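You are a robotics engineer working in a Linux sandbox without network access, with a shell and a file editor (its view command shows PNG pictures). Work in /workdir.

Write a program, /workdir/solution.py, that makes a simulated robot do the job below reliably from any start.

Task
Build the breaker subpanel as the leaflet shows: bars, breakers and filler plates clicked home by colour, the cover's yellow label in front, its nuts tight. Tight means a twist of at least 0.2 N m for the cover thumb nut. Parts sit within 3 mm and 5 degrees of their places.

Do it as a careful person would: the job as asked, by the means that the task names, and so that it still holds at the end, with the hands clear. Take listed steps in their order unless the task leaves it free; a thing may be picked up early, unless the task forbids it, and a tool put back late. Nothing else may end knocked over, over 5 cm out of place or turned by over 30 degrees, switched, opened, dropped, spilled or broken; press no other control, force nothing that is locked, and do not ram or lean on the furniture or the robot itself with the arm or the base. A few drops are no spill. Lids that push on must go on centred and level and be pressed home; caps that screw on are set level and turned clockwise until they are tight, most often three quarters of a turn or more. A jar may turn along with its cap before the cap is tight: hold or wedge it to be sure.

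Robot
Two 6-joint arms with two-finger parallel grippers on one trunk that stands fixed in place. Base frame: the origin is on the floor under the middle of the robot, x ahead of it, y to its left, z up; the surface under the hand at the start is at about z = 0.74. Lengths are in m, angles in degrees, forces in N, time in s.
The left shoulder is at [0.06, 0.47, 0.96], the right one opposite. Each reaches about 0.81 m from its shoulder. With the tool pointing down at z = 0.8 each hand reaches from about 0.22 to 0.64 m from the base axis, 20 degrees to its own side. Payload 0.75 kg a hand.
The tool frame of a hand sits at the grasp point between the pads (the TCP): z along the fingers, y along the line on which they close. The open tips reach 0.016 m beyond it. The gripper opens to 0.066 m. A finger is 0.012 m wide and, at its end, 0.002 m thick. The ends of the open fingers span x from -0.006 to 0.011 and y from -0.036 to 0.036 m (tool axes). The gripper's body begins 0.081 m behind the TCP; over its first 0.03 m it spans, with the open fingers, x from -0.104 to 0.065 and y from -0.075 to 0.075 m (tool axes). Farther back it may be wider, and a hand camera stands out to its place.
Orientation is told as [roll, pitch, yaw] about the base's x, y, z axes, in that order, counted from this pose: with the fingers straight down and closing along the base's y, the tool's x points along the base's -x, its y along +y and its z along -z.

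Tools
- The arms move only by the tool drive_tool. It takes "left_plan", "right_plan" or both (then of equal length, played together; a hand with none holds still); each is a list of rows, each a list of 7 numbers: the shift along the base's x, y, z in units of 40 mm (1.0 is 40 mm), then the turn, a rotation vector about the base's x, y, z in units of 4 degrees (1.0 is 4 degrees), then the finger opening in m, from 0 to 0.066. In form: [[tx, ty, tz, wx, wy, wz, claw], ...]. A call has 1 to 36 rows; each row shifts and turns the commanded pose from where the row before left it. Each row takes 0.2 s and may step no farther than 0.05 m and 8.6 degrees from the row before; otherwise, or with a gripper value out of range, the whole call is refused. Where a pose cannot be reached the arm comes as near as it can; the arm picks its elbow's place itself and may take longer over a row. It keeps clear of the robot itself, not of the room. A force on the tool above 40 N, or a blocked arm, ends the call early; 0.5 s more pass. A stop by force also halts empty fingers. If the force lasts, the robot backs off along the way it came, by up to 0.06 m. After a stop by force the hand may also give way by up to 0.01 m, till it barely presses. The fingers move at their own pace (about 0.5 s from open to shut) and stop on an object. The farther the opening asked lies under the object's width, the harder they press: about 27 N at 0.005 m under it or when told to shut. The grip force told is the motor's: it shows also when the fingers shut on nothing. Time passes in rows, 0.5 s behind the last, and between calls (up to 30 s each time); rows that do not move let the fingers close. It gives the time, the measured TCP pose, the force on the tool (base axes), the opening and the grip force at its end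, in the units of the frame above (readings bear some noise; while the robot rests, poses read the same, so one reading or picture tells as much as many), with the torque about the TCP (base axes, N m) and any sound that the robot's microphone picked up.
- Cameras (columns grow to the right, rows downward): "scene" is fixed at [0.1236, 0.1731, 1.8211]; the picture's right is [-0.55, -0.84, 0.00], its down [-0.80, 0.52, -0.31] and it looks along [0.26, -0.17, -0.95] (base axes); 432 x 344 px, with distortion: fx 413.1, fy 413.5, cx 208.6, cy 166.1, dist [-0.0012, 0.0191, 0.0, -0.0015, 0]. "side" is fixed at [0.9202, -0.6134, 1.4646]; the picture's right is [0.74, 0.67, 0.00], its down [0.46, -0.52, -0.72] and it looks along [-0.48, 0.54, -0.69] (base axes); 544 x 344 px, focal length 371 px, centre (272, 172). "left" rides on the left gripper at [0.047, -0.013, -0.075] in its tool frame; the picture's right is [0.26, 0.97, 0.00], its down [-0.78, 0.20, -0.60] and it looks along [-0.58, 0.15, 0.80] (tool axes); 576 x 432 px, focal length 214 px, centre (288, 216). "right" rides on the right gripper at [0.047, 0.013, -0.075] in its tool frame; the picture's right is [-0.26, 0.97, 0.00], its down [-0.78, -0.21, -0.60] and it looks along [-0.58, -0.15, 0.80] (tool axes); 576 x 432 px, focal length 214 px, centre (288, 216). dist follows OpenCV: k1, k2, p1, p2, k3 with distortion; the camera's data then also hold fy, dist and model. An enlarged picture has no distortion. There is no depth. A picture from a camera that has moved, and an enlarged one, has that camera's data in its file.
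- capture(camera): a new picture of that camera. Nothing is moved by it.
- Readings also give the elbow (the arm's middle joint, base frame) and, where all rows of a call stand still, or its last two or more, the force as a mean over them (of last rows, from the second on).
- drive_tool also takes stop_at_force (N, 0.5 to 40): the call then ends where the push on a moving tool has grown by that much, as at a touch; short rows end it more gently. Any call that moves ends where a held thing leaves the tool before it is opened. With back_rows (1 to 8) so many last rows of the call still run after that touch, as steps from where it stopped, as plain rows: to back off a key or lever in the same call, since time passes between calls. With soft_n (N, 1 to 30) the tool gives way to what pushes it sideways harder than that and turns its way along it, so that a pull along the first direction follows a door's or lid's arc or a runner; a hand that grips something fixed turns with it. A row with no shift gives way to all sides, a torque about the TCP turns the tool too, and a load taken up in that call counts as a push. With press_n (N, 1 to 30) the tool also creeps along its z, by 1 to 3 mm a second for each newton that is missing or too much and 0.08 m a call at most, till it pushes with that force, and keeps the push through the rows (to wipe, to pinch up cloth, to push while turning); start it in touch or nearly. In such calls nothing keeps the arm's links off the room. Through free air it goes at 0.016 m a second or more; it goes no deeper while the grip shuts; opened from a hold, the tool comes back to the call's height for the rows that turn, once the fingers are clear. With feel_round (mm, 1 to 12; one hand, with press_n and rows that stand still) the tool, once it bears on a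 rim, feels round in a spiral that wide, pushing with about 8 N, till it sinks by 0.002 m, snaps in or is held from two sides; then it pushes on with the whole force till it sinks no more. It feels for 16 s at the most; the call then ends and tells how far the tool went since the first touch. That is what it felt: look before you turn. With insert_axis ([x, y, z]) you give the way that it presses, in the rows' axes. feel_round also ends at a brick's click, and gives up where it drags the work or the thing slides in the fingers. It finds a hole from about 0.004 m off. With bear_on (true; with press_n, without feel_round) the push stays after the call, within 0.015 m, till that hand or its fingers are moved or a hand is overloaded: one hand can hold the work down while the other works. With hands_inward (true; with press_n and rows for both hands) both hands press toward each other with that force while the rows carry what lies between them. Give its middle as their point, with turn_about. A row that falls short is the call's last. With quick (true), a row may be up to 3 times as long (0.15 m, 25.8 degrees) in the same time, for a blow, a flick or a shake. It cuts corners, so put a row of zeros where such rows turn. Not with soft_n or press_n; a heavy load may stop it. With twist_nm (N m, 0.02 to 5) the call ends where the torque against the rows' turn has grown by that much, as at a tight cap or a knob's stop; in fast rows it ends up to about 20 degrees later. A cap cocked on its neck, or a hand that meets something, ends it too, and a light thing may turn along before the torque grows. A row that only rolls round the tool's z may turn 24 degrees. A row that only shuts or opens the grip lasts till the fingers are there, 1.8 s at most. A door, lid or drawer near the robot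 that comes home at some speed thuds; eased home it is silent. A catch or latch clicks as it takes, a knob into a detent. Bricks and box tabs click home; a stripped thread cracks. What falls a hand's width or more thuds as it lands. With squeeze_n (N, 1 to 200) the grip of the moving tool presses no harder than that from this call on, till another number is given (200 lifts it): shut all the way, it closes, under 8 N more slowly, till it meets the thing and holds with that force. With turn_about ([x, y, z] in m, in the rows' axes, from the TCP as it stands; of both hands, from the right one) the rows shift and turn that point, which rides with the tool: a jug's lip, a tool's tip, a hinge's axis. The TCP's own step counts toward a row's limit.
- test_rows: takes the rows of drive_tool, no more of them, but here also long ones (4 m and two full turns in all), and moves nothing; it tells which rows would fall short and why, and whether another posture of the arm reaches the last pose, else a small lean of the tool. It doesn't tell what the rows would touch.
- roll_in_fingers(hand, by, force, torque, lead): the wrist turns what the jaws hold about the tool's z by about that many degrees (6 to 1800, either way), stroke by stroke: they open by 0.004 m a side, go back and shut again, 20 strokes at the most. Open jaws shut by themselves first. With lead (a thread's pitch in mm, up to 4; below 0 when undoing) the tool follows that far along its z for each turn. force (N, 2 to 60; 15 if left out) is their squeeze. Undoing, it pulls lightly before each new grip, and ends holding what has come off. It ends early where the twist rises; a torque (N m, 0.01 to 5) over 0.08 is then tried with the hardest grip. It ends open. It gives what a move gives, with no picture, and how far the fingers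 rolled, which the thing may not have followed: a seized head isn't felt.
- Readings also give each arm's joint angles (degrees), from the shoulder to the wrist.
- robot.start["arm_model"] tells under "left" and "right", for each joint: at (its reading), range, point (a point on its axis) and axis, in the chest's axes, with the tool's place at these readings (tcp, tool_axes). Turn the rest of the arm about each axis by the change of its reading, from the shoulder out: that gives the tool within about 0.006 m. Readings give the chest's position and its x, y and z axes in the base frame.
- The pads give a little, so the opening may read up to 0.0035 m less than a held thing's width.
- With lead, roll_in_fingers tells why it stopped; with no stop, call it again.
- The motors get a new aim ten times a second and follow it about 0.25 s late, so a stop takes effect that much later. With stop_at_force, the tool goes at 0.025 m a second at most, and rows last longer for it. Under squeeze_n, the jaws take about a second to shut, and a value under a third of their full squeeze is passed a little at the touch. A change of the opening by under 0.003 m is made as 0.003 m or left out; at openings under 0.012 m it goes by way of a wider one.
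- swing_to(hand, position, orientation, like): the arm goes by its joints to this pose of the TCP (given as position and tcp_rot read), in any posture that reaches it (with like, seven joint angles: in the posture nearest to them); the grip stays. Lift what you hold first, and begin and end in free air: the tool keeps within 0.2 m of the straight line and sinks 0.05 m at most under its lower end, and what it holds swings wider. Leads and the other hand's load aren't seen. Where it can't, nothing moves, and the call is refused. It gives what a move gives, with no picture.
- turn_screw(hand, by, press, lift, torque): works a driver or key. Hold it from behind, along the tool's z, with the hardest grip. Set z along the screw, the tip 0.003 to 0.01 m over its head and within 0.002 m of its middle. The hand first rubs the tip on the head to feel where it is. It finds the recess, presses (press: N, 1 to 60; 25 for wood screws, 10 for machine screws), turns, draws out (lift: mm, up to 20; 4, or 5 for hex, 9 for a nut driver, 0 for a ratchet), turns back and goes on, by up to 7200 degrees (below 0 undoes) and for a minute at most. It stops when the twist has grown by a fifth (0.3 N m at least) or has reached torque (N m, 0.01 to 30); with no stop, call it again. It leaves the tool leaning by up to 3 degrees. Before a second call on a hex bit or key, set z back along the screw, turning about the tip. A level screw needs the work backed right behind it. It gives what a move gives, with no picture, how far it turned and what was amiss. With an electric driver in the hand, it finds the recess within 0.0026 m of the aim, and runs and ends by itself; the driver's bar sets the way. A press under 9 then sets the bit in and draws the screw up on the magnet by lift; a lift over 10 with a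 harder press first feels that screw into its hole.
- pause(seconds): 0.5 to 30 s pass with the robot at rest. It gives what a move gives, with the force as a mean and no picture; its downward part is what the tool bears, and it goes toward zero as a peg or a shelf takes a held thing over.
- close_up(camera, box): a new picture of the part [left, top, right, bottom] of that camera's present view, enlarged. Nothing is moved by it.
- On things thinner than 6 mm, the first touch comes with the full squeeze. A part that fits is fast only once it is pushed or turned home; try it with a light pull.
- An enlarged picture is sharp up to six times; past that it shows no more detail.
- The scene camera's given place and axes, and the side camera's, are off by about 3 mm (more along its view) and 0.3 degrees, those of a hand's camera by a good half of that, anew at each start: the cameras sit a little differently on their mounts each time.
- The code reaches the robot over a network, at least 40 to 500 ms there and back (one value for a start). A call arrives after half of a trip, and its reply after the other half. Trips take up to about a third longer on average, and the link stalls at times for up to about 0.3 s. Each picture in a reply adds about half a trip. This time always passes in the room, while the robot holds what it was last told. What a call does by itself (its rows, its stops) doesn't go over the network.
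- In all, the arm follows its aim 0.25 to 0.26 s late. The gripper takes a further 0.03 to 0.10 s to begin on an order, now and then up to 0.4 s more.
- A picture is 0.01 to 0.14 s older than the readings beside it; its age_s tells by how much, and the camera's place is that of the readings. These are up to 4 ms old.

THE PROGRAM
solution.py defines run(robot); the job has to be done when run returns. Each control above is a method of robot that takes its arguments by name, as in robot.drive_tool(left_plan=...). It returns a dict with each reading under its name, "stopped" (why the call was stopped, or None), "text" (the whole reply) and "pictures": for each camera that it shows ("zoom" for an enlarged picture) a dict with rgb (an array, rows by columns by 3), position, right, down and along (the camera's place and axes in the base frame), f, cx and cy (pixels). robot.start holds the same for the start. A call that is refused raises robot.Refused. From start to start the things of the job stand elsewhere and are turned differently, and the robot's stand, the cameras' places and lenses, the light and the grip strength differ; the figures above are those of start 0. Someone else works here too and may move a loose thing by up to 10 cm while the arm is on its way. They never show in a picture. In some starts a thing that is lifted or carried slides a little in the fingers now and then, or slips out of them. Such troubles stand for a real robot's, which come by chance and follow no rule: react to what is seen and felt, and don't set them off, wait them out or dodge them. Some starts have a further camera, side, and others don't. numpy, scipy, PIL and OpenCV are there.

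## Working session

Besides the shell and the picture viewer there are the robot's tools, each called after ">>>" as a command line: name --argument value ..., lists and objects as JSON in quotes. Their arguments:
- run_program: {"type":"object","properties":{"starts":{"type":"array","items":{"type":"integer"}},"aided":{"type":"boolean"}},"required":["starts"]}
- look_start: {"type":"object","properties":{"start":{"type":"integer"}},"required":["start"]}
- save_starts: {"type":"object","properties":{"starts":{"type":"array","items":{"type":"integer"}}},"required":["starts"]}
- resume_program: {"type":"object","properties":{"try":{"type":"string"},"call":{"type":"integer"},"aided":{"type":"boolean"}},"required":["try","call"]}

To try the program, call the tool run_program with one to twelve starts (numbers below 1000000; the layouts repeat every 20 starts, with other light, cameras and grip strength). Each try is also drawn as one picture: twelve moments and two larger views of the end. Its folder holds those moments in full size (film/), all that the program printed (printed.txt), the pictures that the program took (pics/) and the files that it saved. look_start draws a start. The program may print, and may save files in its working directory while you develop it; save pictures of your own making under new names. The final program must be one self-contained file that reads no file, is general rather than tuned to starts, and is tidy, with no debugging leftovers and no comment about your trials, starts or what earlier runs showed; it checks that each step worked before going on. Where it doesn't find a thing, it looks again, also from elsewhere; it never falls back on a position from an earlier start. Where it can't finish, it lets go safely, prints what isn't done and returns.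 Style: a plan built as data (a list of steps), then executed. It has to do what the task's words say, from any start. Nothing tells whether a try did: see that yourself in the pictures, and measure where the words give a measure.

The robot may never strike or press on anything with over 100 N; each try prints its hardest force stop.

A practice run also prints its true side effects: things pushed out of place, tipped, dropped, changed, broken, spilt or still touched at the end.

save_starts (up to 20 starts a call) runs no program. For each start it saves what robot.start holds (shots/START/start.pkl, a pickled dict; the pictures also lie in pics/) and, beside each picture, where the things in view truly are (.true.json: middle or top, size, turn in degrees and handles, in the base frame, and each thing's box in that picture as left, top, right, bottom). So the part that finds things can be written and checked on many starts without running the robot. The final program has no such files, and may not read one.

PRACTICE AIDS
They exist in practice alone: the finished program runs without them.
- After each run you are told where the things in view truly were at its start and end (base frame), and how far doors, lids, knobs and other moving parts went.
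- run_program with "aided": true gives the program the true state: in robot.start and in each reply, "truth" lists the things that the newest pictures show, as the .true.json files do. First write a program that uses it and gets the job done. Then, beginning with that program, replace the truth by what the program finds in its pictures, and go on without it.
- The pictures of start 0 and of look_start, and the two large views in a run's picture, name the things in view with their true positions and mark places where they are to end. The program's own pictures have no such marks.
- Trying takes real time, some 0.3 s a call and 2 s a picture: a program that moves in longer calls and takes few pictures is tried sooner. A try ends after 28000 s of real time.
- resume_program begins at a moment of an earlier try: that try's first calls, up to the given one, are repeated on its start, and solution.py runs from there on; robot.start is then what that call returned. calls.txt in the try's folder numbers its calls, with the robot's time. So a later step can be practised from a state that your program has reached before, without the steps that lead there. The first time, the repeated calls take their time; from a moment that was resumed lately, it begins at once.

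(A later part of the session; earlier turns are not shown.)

```bash
cd /workdir && cat src/a_head.py src/i_job.py
```

```text
"""Builds the breaker subpanel: bars, main breaker, two rows of breakers, cover, nuts and filler plates.

The arms' own readings are off by millimetres and degrees, so every fine move is steered by the hand's camera:
solid models of the box and of the parts are fitted to the edges in its pictures.
"""
from collections import Counter, namedtuple
from copy import copy
from functools import cache
from itertools import product

import cv2
import numpy as np
from scipy.optimize import linear_sum_assignment
from scipy.spatial.transform import Rotation

MM = 0.001
X, Y, Z = np.eye(3)


# ---------------------------------------------------------------- poses

def unit(v):
    v = np.asarray(v, float)
    return v / np.linalg.norm(v, axis=-1, keepdims=True)


def turn(axis, degrees):
    return Rotation.from_rotvec(unit(axis) * np.radians(degrees)).as_matrix()


def pose(place=(0, 0, 0), axes=np.eye(3)):
    T = np.eye(4)
    T[:3, :3], T[:3, 3] = axes, place
    return T


def inv(T):
    return pose(-T[:3, :3].T @ T[:3, 3], T[:3, :3].T)


def apply(T, points):
    return np.asarray(points, float) @ T[:3, :3].T + T[:3, 3]


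def shifted(T, by):
    return pose(by) @ T


def rotvec(R):
    return Rotation.from_matrix(R[:3, :3]).as_rotvec()


def nudged(T, twist, about=None):
    """T shifted by twist[:3] and turned by the rotation vector twist[3:] about a point (its origin if none)."""
    about = T[:3, 3] if about is None else about
    R = Rotation.from_rotvec(twist[3:]).as_matrix()
    return pose(about + twist[:3] - R @ about, R) @ T


def gap(A, B):
    """The twist that takes pose A to pose B."""
    return np.concatenate([B[:3, 3] - A[:3, 3], rotvec(B[:3, :3] @ A[:3, :3].T)])


def between(A, B, share):
    return nudged(A, gap(A, B) * share)


def degrees_apart(a, b):
    return np.degrees(np.arccos(np.clip(unit(a) @ unit(b), -1, 1)))


def heading(v):
    return np.degrees(np.arctan2(v[1], v[0]))


def wrapped(angle, period=360):
    return (angle + period / 2) % period - period / 2



# ---------------------------------------------------------------- the plan

Step = namedtuple("Step", "kind colour means place")


def seat(x, y, z):
    return pose(np.array([x, y, z]) * MM)


PLAN = [
    Step("bar", "white", "click", seat(0, HOLDER, HOLDER_FLOOR + 1)),
    Step("bar", "green", "click", seat(0, -HOLDER, HOLDER_FLOOR + 1)),
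    Step("main", "yellow", "click", seat(ROW, 2.5 * PITCH, PAN + 1)),
    *[Step("breaker", colour, "click", seat(ROW, (1 - k) * PITCH, PAN + 1))
      for k, colour in enumerate(["red", "red", "green", "blue"])],
    *[Step("breaker", colour, "click", seat(-ROW, (3 - k) * PITCH, PAN + 1))
      for k, colour in enumerate(["blue", "red", "blue", "green", "red", "blue"])],
    Step("cover", "steel", "lay", seat(0, 0, RIM)),
    *[Step("nut", "silver", "screw", seat(i * STUD[0], j * STUD[1], RIM + SHEET + 1)) for i in BOTH for j in BOTH],
    *[Step("filler", "orange", "click", seat(i * ROW, -3 * PITCH, RIM + SHEET - 5)) for i in (1, -1)],
]

# How high over its seat a part first meets its guides, and how far it keeps off its neighbour till then (mm).
ENTRY = {"bar": (6, 0), "main": (10, 0), "breaker": (10, 5), "cover": (17, 0), "nut": (14, 0), "filler": (6, 4)}
CALIBRATION = [((-0.14, 0.06, 0.16), 5, -20), ((-0.06, 0.12, 0.15), 25, -80), ((-0.1, 0.03, 0.15), 35, 5)]
WEIGHTS = {"cover": 4.0}
PUSHES = (4, 8, 12, 15, 18, 21, 24, 27, 30, 30)


# ---------------------------------------------------------------- the job

class Setback(Exception):
    """Something has gone wrong that a new look may mend."""


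def leaning(place, lean, towards):
    """A tool pose whose fingers point down, tilted by `lean` towards a heading."""
    return pose(place, turn(Z, towards) @ turn(Y, -lean) @ DOWN)


def spiral(radius):
    """Level offsets that wind out to this radius in two turns, and end in the middle again."""
    return [turn(Z, 45 * k) @ X * radius * (k % 17) / 16 for k in range(1, 18)]


class Job:
    def __init__(self, robot):
        self.overview = Overview(robot, "scene")
        self.hands = [Hand(robot, side, self.overview.base) for side in ("left", "right")]
        self.parts, self.parked, self.taught = [], set(), set()
        self.wanted = [(step.kind, step.colour) for step in PLAN]

    # ------------------------------------------------ knowing where things are

    def relief(self, without=None):
        return Relief([part for part in self.parts if part is not without], self.overview.base)

    def fingers(self):
        return [pair for hand in self.hands for pair in placed(finger_model(hand.width), hand.tool)]

    def landmarks(self, without=None):
        return BOX + [solid.moved(T) for solid, T in solids_of(p for p in self.parts if p.home and p is not without)]

    def scenery(self, without):
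        return placed(BOX + BENCH, np.eye(4)) + self.fingers() + solids_of(p for p in self.parts if p is not without)

    def park(self, hand):
        if hand not in self.parked:
            outward = 55 if hand.side == "left" else -55
            place = hand.chain.shoulder + turn(Z, outward) @ X * 0.24 + Z * 0.06
            hand.travel(hand.root @ leaning(place, 0, outward), self.relief())
            self.parked.add(hand)

    def begin(self):
        for hand in self.hands:
            self.park(hand)
        if not self.overview.find_box():
            return False
        for hand in self.hands:
            hand.base = self.overview.base
        self.take_stock()
        return True

    def take_stock(self):
        """Checks with the fixed camera that the loose parts are where they were, and finds those that are not."""
        for hand in self.hands:
            self.park(hand)
        if self.parts:
            self.overview.follow(self.landmarks())
            for hand in self.hands:
                hand.unsettle(2)
        views = self.overview.tiles()
        known = [part for part in self.parts if part.home or still_there(views, part, self.parts)]
        missing = list((Counter(self.wanted) - Counter((part.kind, part.colour) for part in known)).elements())
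        self.parts = known + survey(views, missing, known)
        note("stock: searched", missing[:3], len(missing), "have", len(self.parts), [(str(p), bool(p.upright), p.middle / MM) for p in self.parts[len(known):]][:3])  #dev

    def other(self, hand):
        return self.hands[hand is self.hands[0]]

    def call(self, hand):
        """Gets the other arm out of the way. At its first call, the hand learns its offsets from looks at the box."""
        self.park(self.other(hand))
        self.parked.discard(hand)
        if hand not in self.taught:
            mirror, hand.opening, sights = 1 if hand.side == "left" else -1, WIDEST, 0
            for place, lean, towards in CALIBRATION * 2:
                T = leaning(np.multiply(place, (1, mirror, 1)), lean, towards * mirror)
                while hand.stretch(T) > 0.575:
                    T = shifted(T, unit(apply(hand.root, hand.chain.shoulder) - T[:3, 3]) * [0.01, 0.01, 0])
                hand.travel(T, self.relief())
                sights += self.look(hand)[1]
                if sights == len(CALIBRATION):
                    self.taught.add(hand)
                    return
            raise Setback(f"the {hand.side} hand does not see the box")

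    def look(self, hand, part=None, held=None):
        """A picture from the hand, placed by the box and what is fitted in it; and whether that was seen well."""
        if held is not None:
            part.T = hand.tool @ held
        view = hand.picture()
        others = placed(BENCH, np.eye(4)) + self.fingers() + solids_of(p for p in self.parts if not p.home or p is part)
        placed_well = hand.register(view, self.landmarks(part), others)
        keep(view, hand, self.parts, part)  #dev
        return view, placed_well

    def sight(self, hand, part, free):
        """Looks at a part that lies still, and corrects its pose. Tells whether it is about where it was thought."""
        view, _ = self.look(hand)
        found = fit([view], part.solids, part.T, free, self.scenery(part), part.middle, 4)
        likeness = resemblance(view, Part(part.kind, part.colour, found.T), self.scenery(part))
        note("sight", part, "share %.2f n %d like %.2f" % (found.share, found.count, likeness), gap(part.T, found.T)[:3] / MM, np.degrees(gap(part.T, found.T)[3:]))  #dev
        keep(None, hand, [Part(part.kind, part.colour, found.T)], None); truly(hand, part)  #dev
        if found.share + likeness < 0.85 or found.count < 12:
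            return False
        part.T = found.T
        return True

    def in_hand(self, hand, part, held):
        """Looks at the part between the fingers and gives its pose in the tool's frame."""
        view, _ = self.look(hand, part, held)
        for shift, degrees in ((1.5, 3), (4, 9)):
            found = fit([view], part.solids, hand.tool @ held, freedom(shift, degrees), self.scenery(part),
                        apply(hand.tool, TIP), 4)
            g = gap(hand.tool @ held, found.T)  #dev
            note("in hand share %.2f n %d" % (found.share, found.count), g[:3] / MM, np.degrees(g[3:]), "at", found.T[:3, 3] / MM, np.degrees(rotvec(found.T)), "w %.1f" % hand.width)  #dev
            keep(None, hand, [Part(part.kind, part.colour, found.T)], None); truly(hand, part)  #dev
            if found.share > 0.4:
                return inv(hand.tool) @ found.T
        return held

    # ------------------------------------------------ moving parts

    def way(self, part, goal, most, giver=None):
        relief = self.relief(part)
        return route(Stop(part, part.T, relief, giver=giver), [Stop(part, goal, relief)], self.hands, most)

    def choose(self, step):
        """The part for this step that is easiest to bring there, and the first hop of its route."""
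        spare = self.spare(step)
        spare.sort(key=lambda part: (not part.upright, np.linalg.norm(part.middle[:2] - (-0.17, 0))))
        ways = [(*self.way(part, step.place, 1), part) for part in spare]
        for part in spare:
            if min(way[0] for way in ways) > (26 if part is spare[0] else 1000):
                ways.append((*self.way(part, step.place, 4), part))
        cost, hop, part = min(ways, key=lambda way: way[0])
        if hop is None:
            raise Setback("no hand gets to it")
        note("\nHOP", part, "UL"[not part.upright], "cost %.0f" % cost, hop.hand.side, "w", hop.grasp.width, "lean %.0f %.0f" % tuple(degrees_apart((T @ hop.grasp.T)[:3, 2], -Z) for T in (hop.start, hop.end)), hop.start[:3, 3] / MM, hop.end[:3, 3] / MM, "t", hop.hand.reading["clock"])  #dev
        return part, hop

    def spare(self, step):
        parts = [part for part in self.parts if not part.home and (part.kind, part.colour) == (step.kind, step.colour)]
        if not parts:
            raise Setback("it is not to be seen")
        return parts

    def grasp(self, part, hop):
        """Shuts the fingers on the part, and gives its pose in the tool's frame."""
        hand, grasp = hop.hand, hop.grasp
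        held = inv(hand.tool) @ part.T
        hand.grip(0)
        note("gripped %.1f" % hand.width, "expected", grasp.width)  #dev
        if not -3.5 < hand.width - grasp.width < 1.6:
            hand.grip(grasp.opening)
            raise Setback("the fingers have missed it")
        held[1, 3] = inv(grasp.T)[1, 3]
        hand.burden = WEIGHTS.get(part.kind, 0.0)
        return held

    def fetch(self, part, hop):
        """Takes the part up, and gives its pose in the tool's frame."""
        hand, grasp, part.T = hop.hand, hop.grasp, hop.start
        if hop.stop.giver and self.other(hand) not in self.taught:
            self.call(self.other(hand))
        self.call(hand)
        hand.opening, rise = grasp.opening, lifted(part, hop.start)
        hand.travel(shifted(part.T @ grasp.T, rise), self.relief())
        hand.glide(shifted(part.T @ grasp.T, Z * 0.028))
        if not self.sight(hand, part, freedom([3, 3, 1], [0.4, 0.4, 0 if part.kind == "nut" else 3])):
            raise Setback("it is not where it was")
        if not hand.land(part.T @ grasp.T, 1.8 * MM):
            raise Setback("the fingers do not get to it")
        held = self.grasp(part, hop)
        hand.glide(shifted(hand.tool, rise))
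        self.check_grip(part, hop, held)
        return held

    def check_grip(self, part, hop, held):
        part.T = hop.hand.tool @ held
        if hop.hand.width < hop.grasp.width - 4:
            note("slip at", part.T[:3, 3] / MM)  #dev
            raise Setback("it has slipped out")

    def bring(self, part, hop, held, above):
        """Carries the part to a pose above its destination and looks how it sits in the fingers."""
        hand, level = hop.hand, above[2, 3] - hop.end[2, 3]
        hover = shifted(above, lifted(part, hop.end) - Z * level) @ inv(held)
        hand.travel(hover, self.relief(part), apply(held, part.corners))
        self.check_grip(part, hop, held)
        hand.glide(above @ inv(held))
        self.check_grip(part, hop, held)
        return self.in_hand(hand, part, held)

    def leave(self, hand, opening):
        hand.burden = 0.0
        hand.ease()
        hand.grip(opening)
        hand.glide(shifted(hand.tool, Z * 0.028), step=0.01)

    def rise(self, hand):
        height = apply(hand.tool, TIP)[2]
        if height < CARRY:
            hand.glide(shifted(hand.tool, Z * (CARRY + 0.01 - height)))

    def set_down(self, part, hop, held):
        hand = hop.hand
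        held = self.bring(part, hop, held, shifted(hop.end, Z * 0.02))
        hand.glide(shifted(hop.end, -Z * MM) @ inv(held), step=0.007, free=False)
        note("set", gap(hop.end, hand.tool @ held)[:3] / MM)  #dev
        self.leave(hand, hop.grasp.release)
        part.T = hop.end
        if not self.sight(hand, part, freedom([3, 3, 1], [0.4, 0.4, 0 if part.kind == "nut" else 3])):
            raise Setback("it does not stand as it was put")

    def put_aside(self, part, hop, held):
        """Sets a part down that can't go where it should."""
        stops = [Stop(part, hop.start, self.relief(part))] if part.kind == "cover" else free_stops(part, self.relief(part))
        _, end = min((stop.best(hop.hand, hop.grasp, True) for stop in stops), key=lambda way: way[0])
        hop.hand.glide(shifted(hop.hand.tool, lifted(part, hop.hand.tool @ held)))
        self.set_down(part, hop._replace(end=hop.start if end is None else end), held)

    def hand_over(self, part, hop, held, goal):
        """Passes a lying bar to the other hand, which takes it from its top. Gives that hand's hop and hold."""
        giver = hop.hand
        giver.travel(hop.end @ inv(held), self.relief(part), apply(held, part.corners))
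        self.check_grip(part, hop, held)
        held = self.in_hand(giver, part, held)
        part.T = giver.tool @ held
        onward = self.way(part, goal, 3, giver)[1]
        if onward is None:
            raise Setback("the other hand does not get to it")
        taker, grasp, part.T = onward.hand, onward.grasp, onward.start
        note("OVER", taker.side, "lean %.0f" % degrees_apart(grasp.T[:3, 2], -Z), onward.end[:3, 3] / MM, np.degrees(giver.joints), np.degrees(taker.inverse(part.T @ grasp.T)))  #dev
        self.parked.discard(taker)
        taker.opening = grasp.width + 18
        taker.travel(part.T @ grasp.T @ pose(-Z * 0.06), self.relief(part))
        taker.glide(part.T @ grasp.T @ pose(-Z * 0.025))
        self.sight(taker, part, freedom(2, 2))
        taker.glide(part.T @ grasp.T)
        note("taker off", gap(part.T @ grasp.T, taker.tool)[:3] / MM)  #dev
        try:
            held = self.grasp(part, onward)
        except Setback:
            taker.glide(taker.tool @ pose(-Z * 0.06))
            self.park(taker)
            raise
        giver.grip(hop.grasp.width + 14)
        giver.glide(giver.tool @ pose(-Z * 0.06))
        self.park(giver)
        return onward, held

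    def move(self, part, hop, step):
        """Makes one hop. If it fails with the part still in the fingers, the part is set down."""
        held = self.fetch(part, hop)
        try:
            if hop.stop.giver:
                hop, held = self.hand_over(part, hop, held, step.place)
            if hop.stop.T is not step.place:
                self.set_down(part, hop, held)
            else:
                getattr(self, step.means)(part, hop, held)
        except Setback:
            if hop.hand.opening == 0 and hop.hand.width > hop.grasp.width - 4:
                self.put_aside(part, hop, held)
            raise
        self.rise(hop.hand)

    # ------------------------------------------------ fitting parts

    def insert(self, part, hop, held):
        """Lowers the part into its guides. Gives its pose in the tool's frame."""
        hand, goal = hop.hand, hop.end
        entry, aside = np.array(ENTRY[part.kind]) * MM
        above = shifted(goal, (0, -aside, entry + 0.018))
        held = self.bring(part, hop, held, above)
        for attempt in range(4):
            hand.land(shifted(goal, Z * (entry + 3 * MM)) @ inv(held), 2 * MM)
            hand.glide(shifted(goal, -Z * 2 * MM) @ inv(held), step=0.005, free=False)
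            note("lowered", gap(goal, hand.tool @ held)[:3] / MM, np.degrees(gap(goal, hand.tool @ held)[3:]))  #dev
            if (hand.tool @ held)[2, 3] - goal[2, 3] > entry - 3 * MM:
                hand.glide(*[shifted(goal, offset - Z * 2 * MM) @ inv(held) for offset in spiral(3 * MM)], free=False)
                note("wiggled", gap(goal, hand.tool @ held)[:3] / MM)  #dev
            self.check_grip(part, hop, held)
            if part.T[2, 3] - goal[2, 3] < entry - 3 * MM:
                return held
            hand.glide(above @ inv(held))
            hand.regain_track()
            held = self.in_hand(hand, part, held)
        raise Setback("it does not go in")

    def click(self, part, hop, held):
        hand = hop.hand
        hand.sounds = ""
        for attempt in range(2):
            held = self.insert(part, hop, held)
            if hand.press(apply(hand.tool, TIP), PUSHES):
                break
            hand.ease()
            hand.glide(shifted(hand.tool, lifted(part, hop.end)))
        else:
            raise Setback("it does not click home")
        part.T = hand.tool @ held
        self.leave(hand, hop.grasp.release)
        self.sight(hand, part, freedom(2, 2))
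        note("RESULT", part, gap(hop.end, part.T)[:3] / MM, np.degrees(gap(hop.end, part.T)[3:]))  #dev
        part.home, part.T = True, hop.end

    def perch(self, cover):
        """The hop that lays the cover on the breakers' toggles, where both hands reach its ribs."""
        relief = self.relief(cover)
        ends = [Stop(cover, seat(-33, y, PAN + 69.4), relief, -y / 20) for y in (0, -15, -30, -40, -48)]
        hop = route(Stop(cover, cover.T, relief), ends, self.hands, 1)[1]
        if hop is None:
            raise Setback("no hand gets to it")
        note("\nHOP cover", hop.hand.side, "lean %.0f" % degrees_apart(hop.grasp.T[:3, 2], -Z), hop.end[:3, 3] / MM, hop.hand.reading["clock"])  #dev
        return hop

    def lower_cover(self, part, goal):
        """Both hands take the cover by its ribs and lower it over the studs and the breakers."""
        holds = {}
        for hand, side in zip(self.hands, (1, -1)):
            if hand not in self.taught:
                self.call(hand)
            options = [seat(0, side * RIB, 0) @ grasp.T for grasp in grasps("rib")]
            holds[hand] = min(options, key=lambda T: strain(hand, shifted(part.T @ T, Z * 0.03)) + strain(hand, goal @ T))
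        for hand, hold in holds.items():
            self.parked.discard(hand)
            hand.opening = 28
            hand.travel(shifted(part.T @ hold, Z * 0.03), self.relief())
            if not self.sight(hand, part, freedom(2, [1.5, 1.5, 1])):
                raise Setback("it is not where it was")
        for hand, hold in holds.items():
            if not hand.land(part.T @ hold, 2 * MM):
                raise Setback("the fingers do not get to it")
        held = {hand: inv(hand.tool) @ part.T for hand in holds}
        for hand in holds:
            hand.grip(0)
            hand.burden, held[hand][1, 3] = WEIGHTS["cover"] / 2, inv(holds[hand])[1, 3]
            note("rib %.1f" % hand.width)  #dev

        def carry(*poses, step=0.006):
            path = waypoints([part.T, *poses], step)
            drive({hand: hand.ahead(eased([hand.inverse(T @ inv(held[hand])) for T in path]), False) for hand in held})
            part.T = poses[-1]
            note("carried", [gap(part.T, hand.tool @ held[hand])[:3] / MM for hand in held])  #dev
            return max((hand.tool @ held[hand] @ seat(0, side * RIB, 0))[2, 3] for hand, side in zip(held, (1, -1))) - goal[2, 3]

        above = shifted(goal, Z * 0.036)
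        for attempt in range(3):
            carry(shifted(part.T, Z * (above[2, 3] - part.T[2, 3])), above)
            for hand in held:
                held[hand] = self.in_hand(hand, part, held[hand])
            part.T, low = above, shifted(goal, -Z * 3 * MM)
            height = carry(low, step=0.004)
            if height > 5 * MM:
                height = carry(*[shifted(low, offset) for offset in spiral(4 * MM)])
            if height < 5 * MM:
                break
        for hand in held:
            hand.burden = 0.0
            hand.ease()
            hand.grip(28)
        part.T = goal
        for hand in held:
            hand.glide(shifted(hand.tool, Z * 0.04))
            self.sight(hand, part, freedom(2, 1))
            note("RESULT", part, gap(goal, part.T)[:3] / MM, np.degrees(gap(goal, part.T)[3:]))  #dev
        part.home, part.T = True, goal

    def screw(self, part, hop, held):
        hand = hop.hand
        held = self.insert(part, hop, held)
        self.leave(hand, hop.grasp.release)
        self.sight(hand, part, freedom(2, [2, 2, 0]))
        note("RESULT", part, gap(hop.end, part.T)[:3] / MM, np.degrees(gap(hop.end, part.T)[3:]))  #dev
        self.tighten(hand, part, hop.end)

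    # ------------------------------------------------ steps

    def do(self, step):
        """Gets a step done, hop by hop, with a new look after each setback. Tells whether it is done."""
        for attempt in range(12):
            try:
                if step.kind == "cover":
                    part = self.spare(step)[0]
                    if not over_box(part.middle):
                        self.move(part, self.perch(part), step)
                    self.lower_cover(part, step.place)
                else:
                    part, hop = self.choose(step)
                    self.move(part, hop, step)
                if part.home:
                    return True
            except Setback as setback:
                print(f"{step.colour} {step.kind}: {setback}; looking again")
                for hand in self.hands:
                    hand.burden = 0.0
                    self.rise(hand)
                self.take_stock()
        return False


def run(robot):
    job = Job(robot)
    if not job.begin():
        print("Not done: the box was not found.")
        return
    for step in PLAN:
        if not job.do(step):
            print(f"Not done: {step.colour} {step.kind}")
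```

```bash
cd /workdir && cat src/b_solids.py src/c_vision.py src/d_chain.py
```

```text
# ---------------------------------------------------------------- solid models

SIDES = 16


class Solid:
    """A convex body between two polygons with as many corners (in mm). Smooth ones have no creases at their sides."""

    def __init__(self, low, high, colour, smooth=False, trusted=True):
        n = len(low)
        self.corners = np.vstack([low, high]) * MM
        faces = [list(range(n)), list(range(n, 2 * n))] + [[i, (i + 1) % n, n + (i + 1) % n, n + i] for i in range(n)]
        planes = []
        for face in faces:
            ring = self.corners[face]
            normal = unit(np.cross(ring - ring.mean(0), np.roll(ring, -1, 0) - ring.mean(0)).sum(0))
            normal *= np.sign(normal @ (ring.mean(0) - self.corners.mean(0)))
            planes.append([*normal, (ring @ normal).max()])
        self.planes = np.array(planes)
        self.edges = np.array([e for i in range(n) for e in (
            (i, (i + 1) % n, 0, 2 + i, 0), (n + i, n + (i + 1) % n, 1, 2 + i, 0),
            (i, n + i, 2 + (i - 1) % n, 2 + i, int(smooth)))])
        self.colour, self.trusted = np.array(colour, float), trusted

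    def moved(self, T):
        twin = copy(self)
        normals = self.planes[:, :3] @ T[:3, :3].T
        twin.corners = apply(T, self.corners)
        twin.planes = np.column_stack([normals, self.planes[:, 3] + normals @ T[:3, 3]])
        return twin


def prism(outline, axis, span, colour, **kind):
    """An outline in the two other axes, drawn out along the given axis."""
    return Solid(*[np.insert(np.array(outline, float), axis, end, axis=1) for end in span], colour, **kind)


def block(xs, ys, zs, colour, **kind):
    return prism([(xs[0], ys[0]), (xs[1], ys[0]), (xs[1], ys[1]), (xs[0], ys[1])], 2, zs, colour, **kind)


def disc(middle, radius, zs, colour, axis=2, sides=SIDES, **kind):
    a = np.arange(sides) * 2 * np.pi / sides
    radius = radius * 2 / (1 + np.cos(np.pi / sides))
    return prism(np.stack([np.cos(a), np.sin(a)], 1) * radius + middle, axis, zs, colour, smooth=True, **kind)


def around(middle, size):
    return middle - size / 2, middle + size / 2


def cast(eye, rays, solids):
    """For rays from one eye: depth, colour and normal of the first of the (solid, pose) pairs that each one meets."""
    depth = np.full(len(rays), np.inf)
    colour, normal = np.zeros((len(rays), 3)), np.zeros((len(rays), 3))
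    ahead = unit(rays)
    for solid, T in solids:
        corners = apply(T, solid.corners) - eye
        middle = corners.mean(0)
        size = ((corners - middle) ** 2).sum(1).max()
        near = np.flatnonzero(middle @ middle - np.maximum(ahead @ middle, 0) ** 2 <= size)
        if not len(near):
            continue
        normals = solid.planes[:, :3] @ T[:3, :3].T
        rate = rays[near] @ normals.T
        rate[np.abs(rate) < 1e-12] = 1e-12
        t = (solid.planes[:, 3] + normals @ (T[:3, 3] - eye)) / rate
        entries = np.where(rate < 0, t, -np.inf)
        entry = entries.max(1)
        hit = (entry <= np.where(rate > 0, t, np.inf).min(1)) & (entry > 0) & (entry < depth[near])
        which = near[hit]
        depth[which], colour[which], normal[which] = entry[hit], solid.colour, normals[entries[hit].argmax(1)]
    return depth, colour, normal


def placed(solids, T):
    return [(solid, T) for solid in solids]


# ---------------------------------------------------------------- fitting models to pictures

class View:
    """A picture with its camera: `frame` has the picture's right, down and along as its axes."""

    def __init__(self, picture, correction=np.eye(4)):
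        self.rgb = np.asarray(picture["rgb"])
        self.image = cv2.GaussianBlur(self.rgb.astype(np.float32), (0, 0), 0.7)
        u, _, vt = np.linalg.svd(np.stack([picture["right"], picture["down"], picture["along"]], 1))
        self.told = pose(picture["position"], u @ vt)
        self.frame = correction @ self.told
        self.f, self.centre = picture["f"], np.array([picture["cx"], picture["cy"]])
        self.size = np.array(self.rgb.shape[1::-1])

    @property
    def eye(self):
        return self.frame[:3, 3]

    def project(self, points):
        p = apply(inv(self.frame), points)
        return self.centre + self.f * p[..., :2] / np.maximum(p[..., 2:], 1e-3)

    def depth(self, points):
        return (points - self.eye) @ self.frame[:3, 2]

    def rays(self, pixels):
        flat = (pixels - self.centre) / self.f
        return np.concatenate([flat, np.ones_like(flat[..., :1])], -1) @ self.frame[:3, :3].T

    def on_level(self, pixels, z):
        rays = self.rays(np.asarray(pixels, float))
        return self.eye + rays * (z - self.eye[2]) / rays[..., 2:]

    def shows(self, pixels, margin=0):
        return ((pixels > margin) & (pixels < self.size - margin)).all(-1)

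    def colours(self, pixels):
        at = (np.atleast_2d(pixels) - 0.5).astype(np.float32)
        at = at.reshape(len(at), -1, 2)
        seen = cv2.remap(self.image, at[..., 0], at[..., 1], cv2.INTER_LINEAR, borderMode=cv2.BORDER_REPLICATE)
        return seen.reshape(*np.shape(pixels)[:-1], 3)


def expected_colours(view, pixels, solids):
    """What the models should look like at these pixels, and how deep they lie there."""
    depth, colour, normal = cast(view.eye, view.rays(pixels), solids)
    colour = colour * (0.6 + 0.4 * np.clip(normal[:, 2:], 0, 1) ** 2)
    colour[~np.isfinite(depth)] = WOOD
    return depth, colour


class Outline:
    """Points along those edges of a body that a view should show, each with the colour step across it."""

    def __init__(self, view, solids, T, others=(), spacing=6.0):
        self.view = view
        eye = apply(inv(T), view.eye)
        ends, source = [], []
        for s, solid in enumerate(solids):
            front = solid.planes[:, :3] @ eye > solid.planes[:, 3]
            a, b, smooth = front[solid.edges[:, 2]], front[solid.edges[:, 3]], solid.edges[:, 4] > 0
            pairs = solid.edges[np.where(smooth, a ^ b, a | b) & solid.trusted, :2]
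            ends.append(solid.corners[pairs])
            source.append(np.insert(pairs, 0, s, axis=1))
        ends, source = np.vstack(ends), np.vstack(source)
        nearest = np.maximum(view.depth(apply(T, ends)).min(1), 0.06)
        length = np.linalg.norm(ends[:, 1] - ends[:, 0], axis=1) * view.f / nearest
        counts = np.where(length > 2, np.maximum(length // spacing, 1), 0).astype(int)
        edge = np.repeat(np.arange(len(ends)), counts)
        share = (np.arange(len(edge)) - np.repeat(np.cumsum(counts) - counts, counts) + 0.5) / counts[edge]
        way = ends[edge, 1] - ends[edge, 0]
        local = ends[edge, 0] + way * share[:, None]
        points = apply(T, local)
        pixels, depth = view.project(points), view.depth(points)
        tangent = view.project(apply(T, local + unit(way) * 1e-4)) - pixels
        keep = view.shows(pixels, 3) & (depth > 0.02) & (np.linalg.norm(tangent, axis=1) * depth / view.f > 2e-5)
        pixels, depth, tangent = pixels[keep], depth[keep], unit(tangent[keep])
        normal = tangent @ [[0, 1], [-1, 0]]
        probes = pixels + np.array([-0.8, -0.02, 0.02, 0.8])[:, None, None] * normal
        deep, colour = expected_colours(view, probes.reshape(-1, 2), placed(solids, T) + list(others))
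        deep, colour = deep.reshape(4, -1), colour.reshape(4, -1, 3)
        step = colour[3] - colour[0]
        contrast = np.linalg.norm(step, axis=1) / (np.linalg.norm(colour[0] + colour[3], axis=1) / 2 + 40)
        good = (deep[1:3].min(0) > depth - 0.3 * MM) & (deep[[0, 3]].min(0) > depth - 8 * MM) & (contrast > 0.12)
        good &= np.abs(colour[1] - colour[2]).sum(1) > 1
        self.local, self.source, self.share = local[keep][good], source[edge][keep][good], share[keep][good]
        self.pixels, self.normal, self.tangent = pixels[good], normal[good], tangent[good]
        self.step, self.contrast = unit(step[good]), np.minimum(contrast[good], 0.7)

    def __len__(self):
        return len(self.pixels)

    def search(self, reach):
        """Looks across each point, up to `reach` pixels either way, for colour steps of the expected kind."""
        self.reach = reach = int(np.ceil(reach)) + 1
        offsets = np.arange(-reach - 1, reach + 2)
        line = self.pixels[:, None] + offsets[:, None] * self.normal[:, None]
        profile = sum(self.view.colours(line + k * self.tangent[:, None]) for k in (-1.5, 0, 1.5)) / 3
        rise = profile[:, 2:] - profile[:, :-2]
        along = np.einsum("nsc,nc->ns", rise, self.step)
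        likeness = np.clip(along / (np.linalg.norm(rise, axis=2) + 1e-6), 0, 1) ** 2
        level = np.linalg.norm(profile[:, 1:-1], axis=2) + 40
        self.score = np.tanh(np.maximum(along / level - 0.015, 0) / (0.35 * self.contrast[:, None])) * likeness
        self.score *= self.view.shows(line[:, 1:-1], 1)
        a, b, c = along[:, :-2], along[:, 1:-1], along[:, 2:]
        strength = np.where((b > a) & (b >= c), self.score[:, 1:-1], 0)
        where = offsets[2:-2] + np.clip(0.5 * (a - c) / np.minimum(a - 2 * b + c, -1e-6), -0.5, 0.5)
        best = np.argsort(-strength, 1)[:, :4]
        self.found, self.strength = np.take_along_axis(where, best, 1), np.take_along_axis(strength, best, 1)

    def across(self, points):
        return ((self.view.project(points) - self.pixels) * self.normal).sum(-1)

    def support(self, poses, blur):
        """How well the found steps bear out each of these poses of the body."""
        score = cv2.GaussianBlur(self.score.astype(np.float32), (2 * int(2 * blur) + 1, 1), blur)
        points = np.einsum("kij,nj->kni", poses[:, :3, :3], self.local) + poses[:, None, :3, 3]
        index = np.rint(self.across(points)).astype(int) + self.reach
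        inside = (index >= 0) & (index < score.shape[1])
        return (score[np.arange(len(self)), np.where(inside, index, 0)] * inside) @ self.contrast

    def match(self, points, width):
        """For each point: how far its likeliest step lies off (pixels), and the weight that this deserves."""
        off = self.found - self.across(points)[:, None]
        belief = self.strength * np.exp(-0.5 * (off / width) ** 2)
        total = belief.sum(1)
        return (belief * off).sum(1) / (total + 1e-9), total / (total + 0.25) * self.contrast / 0.7

    def slopes(self, points, about):
        """How each point moves across its edge with a twist of the body about a point."""
        view = self.view
        p = apply(inv(view.frame), points)
        grad = np.column_stack([self.normal, -(self.normal * p[:, :2]).sum(1) / p[:, 2]]) * view.f / p[:, 2:]
        grad = grad @ view.frame[:3, :3].T
        return np.hstack([grad, np.cross(points - about, grad)])


class Fit:
    """The outcome of a fit: the pose, the share of the outline that was found, and the pose's covariance."""

    def __init__(self, T, share=0.0, count=0, covariance=np.eye(6), about=np.zeros(3)):
        self.T, self.share, self.count, self.covariance, self.about = T, share, count, covariance, about

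    def doubt(self, point):
        """The standard deviation of where this point of the body lies."""
        J = np.hstack([np.eye(3), -np.cross(np.eye(3), point - self.about)])
        return np.sqrt(np.linalg.eigvalsh(J @ self.covariance @ J.T).max())


def freedom(shift, degrees, axes=np.eye(3)):
    """Twists (as columns) by which a pose may be off: shifts in mm along, and turns about, the given axes."""
    spread = np.concatenate([np.broadcast_to(shift, 3) * MM, np.radians(np.broadcast_to(degrees, 3))])
    return np.kron(np.eye(2), axes[:3, :3]) * np.maximum(spread, 1e-7)


def fit(views, solids, T, free, others=(), about=None, spacing=6.0, draws=1500):
    """Fits the pose T of a body to the views. `free` tells how far it may be off (one standard deviation)."""
    about = T[:3, 3] if about is None else about
    state, covariance = np.zeros(6), np.eye(6)
    rng = np.random.default_rng(0)
    result = Fit(T)
    for stage in range(3):
        now = nudged(T, free @ state, about)
        outlines = [o for o in (Outline(v, solids, now, others, spacing) for v in views) if len(o)]
        if sum(map(len, outlines)) < 10:
            return result
        widths = (1.6, 1.2, 0.9, 0.7, 0.7)
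        if stage == 0:
            spread = max(np.percentile(np.linalg.norm(o.slopes(apply(now, o.local), about) @ free, axis=1), 90)
                         for o in outlines)
            for o in outlines:
                o.search(np.clip(2.5 * spread, 5, 60))
            scale = 1.0
            while scale * spread > 2.0:
                trials = state + scale * np.vstack([np.zeros(6), rng.normal(size=(draws, 6))])
                twists = trials @ free.T
                R = Rotation.from_rotvec(twists[:, 3:]).as_matrix()
                poses = np.tile(np.eye(4), (len(trials), 1, 1))
                poses[:, :3, :3] = R @ T[:3, :3]
                poses[:, :3, 3] = R @ (T[:3, 3] - about) + about + twists[:, :3]
                blur = max(1.0, 0.2 * scale * spread)
                merit = sum(o.support(poses, blur) for o in outlines) * np.exp(-0.004 * (trials ** 2).sum(1))
                state, scale = trials[merit.argmax()], scale * 0.4
            widths = (3.0, 2.4, 1.8, 1.4, 1.0)
        else:
            for o in outlines:
                o.search(6 if stage == 1 else 3)
            widths = (2.4,) * (stage == 1) * 2 + widths
        for width in widths:
            now = nudged(T, free @ state, about)
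            H, g, found = np.eye(6), -state, 0.0
            for o in outlines:
                points = apply(now, o.local)
                off, weight = o.match(points, width)
                J = o.slopes(points, about) @ free
                found += weight.sum()
                weight = weight / (4 * width ** 2)
                H, g = H + J.T @ (J * weight[:, None]), g + J.T @ (weight * off)
            covariance = np.linalg.inv(H)
            state = state + covariance @ g
        whole = sum(o.contrast.sum() / 0.7 for o in outlines)
        result = Fit(nudged(T, free @ state, about), found / (0.8 * whole), found, free @ covariance @ free.T, about)
    return result


# ---------------------------------------------------------------- the arms' kinematics

DOWN = np.diag([-1.0, 1.0, -1.0])
HAND_AXES = np.array([[0.0, 0, 1], [0, 1, 0], [-1, 0, 0]])


def spin(axis, angle):
    c, s = np.cos(angle), np.sin(angle)
    i, j = (axis + 1) % 3, (axis + 2) % 3
    R = np.eye(3)
    R[i, i], R[i, j], R[j, i], R[j, j] = c, -s, s, c
    return R


class Chain:
    """Waist, shoulder, elbow, forearm roll, wrist pitch and tool roll, in radians and alike for both arms."""

    def __init__(self, start, side):
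        model = start["arm_model"][side]
        points = np.array(model["point"])
        mirror = np.sign(model["axis"][0][2])
        self.signs = np.array([mirror, 1, 1, mirror, 1, mirror])
        self.shoulder = points[1] + np.array(start["chest position"])
        upper = points[3] - points[1]
        self.upper, self.fore = np.linalg.norm(upper), np.linalg.norm(points[5] - points[3])
        self.hand = np.linalg.norm(np.array(model["tcp"]) - points[5])
        self.kink = np.arctan2(np.hypot(*upper[:2]), upper[2]) - np.radians(model["at"][1])
        self.limits = np.sort(np.radians(np.delete(model["range"], 2, 0)) * self.signs[:, None])

    def angles(self, told):
        return np.radians(np.delete(told, 2)) * self.signs

    def links(self, q):
        """The tool's pose, and each joint's axis with a point on it."""
        waist = spin(2, q[0])
        elbow = self.shoulder + waist @ spin(1, q[1] + self.kink) @ Z * self.upper
        fore = waist @ spin(1, q[1] + q[2] - np.pi / 2)
        wrist = elbow + fore[:, 0] * self.fore
        hand = fore @ spin(0, q[3]) @ spin(1, q[4])
        tool = pose(wrist + hand[:, 0] * self.hand, hand @ spin(0, q[5]) @ HAND_AXES)
        axes = np.array([Z, waist[:, 1], waist[:, 1], fore[:, 0], hand[:, 1], hand[:, 0]])
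        return tool, axes, np.array([self.shoulder, self.shoulder, elbow, wrist, wrist, wrist])

    def forward(self, q):
        return self.links(q)[0]

    def jacobian(self, q, point=None):
        tool, axes, points = self.links(q)
        return np.hstack([np.cross(axes, (tool[:3, 3] if point is None else point) - points), axes]).T

    def stretch(self, T):
        return np.linalg.norm(T[:3, 3] - T[:3, 2] * self.hand - self.shoulder)

    def inverse(self, T):
        """The joint angles for a tool pose, with the elbow up and the wrist bent down. Too far: the arm is straight."""
        w = T[:3, 3] - T[:3, 2] * self.hand - self.shoulder
        a, b, c = self.upper, self.fore, np.linalg.norm(w)
        bend = np.arccos(np.clip((c * c - a * a - b * b) / (2 * a * b), -1, 1))
        lean = np.arctan2(np.hypot(w[0], w[1]), w[2]) - np.arctan2(b * np.sin(bend), a + b * np.cos(bend))
        waist = np.arctan2(w[1], w[0])
        M = (spin(2, waist) @ spin(1, lean + bend - np.pi / 2)).T @ T[:3, :3] @ HAND_AXES.T
        return np.array([waist, lean - self.kink, bend + self.kink, np.arctan2(M[1, 0], -M[2, 0]),
                         np.arccos(np.clip(M[0, 0], -1, 1)), np.arctan2(M[0, 1], M[0, 2])])
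```

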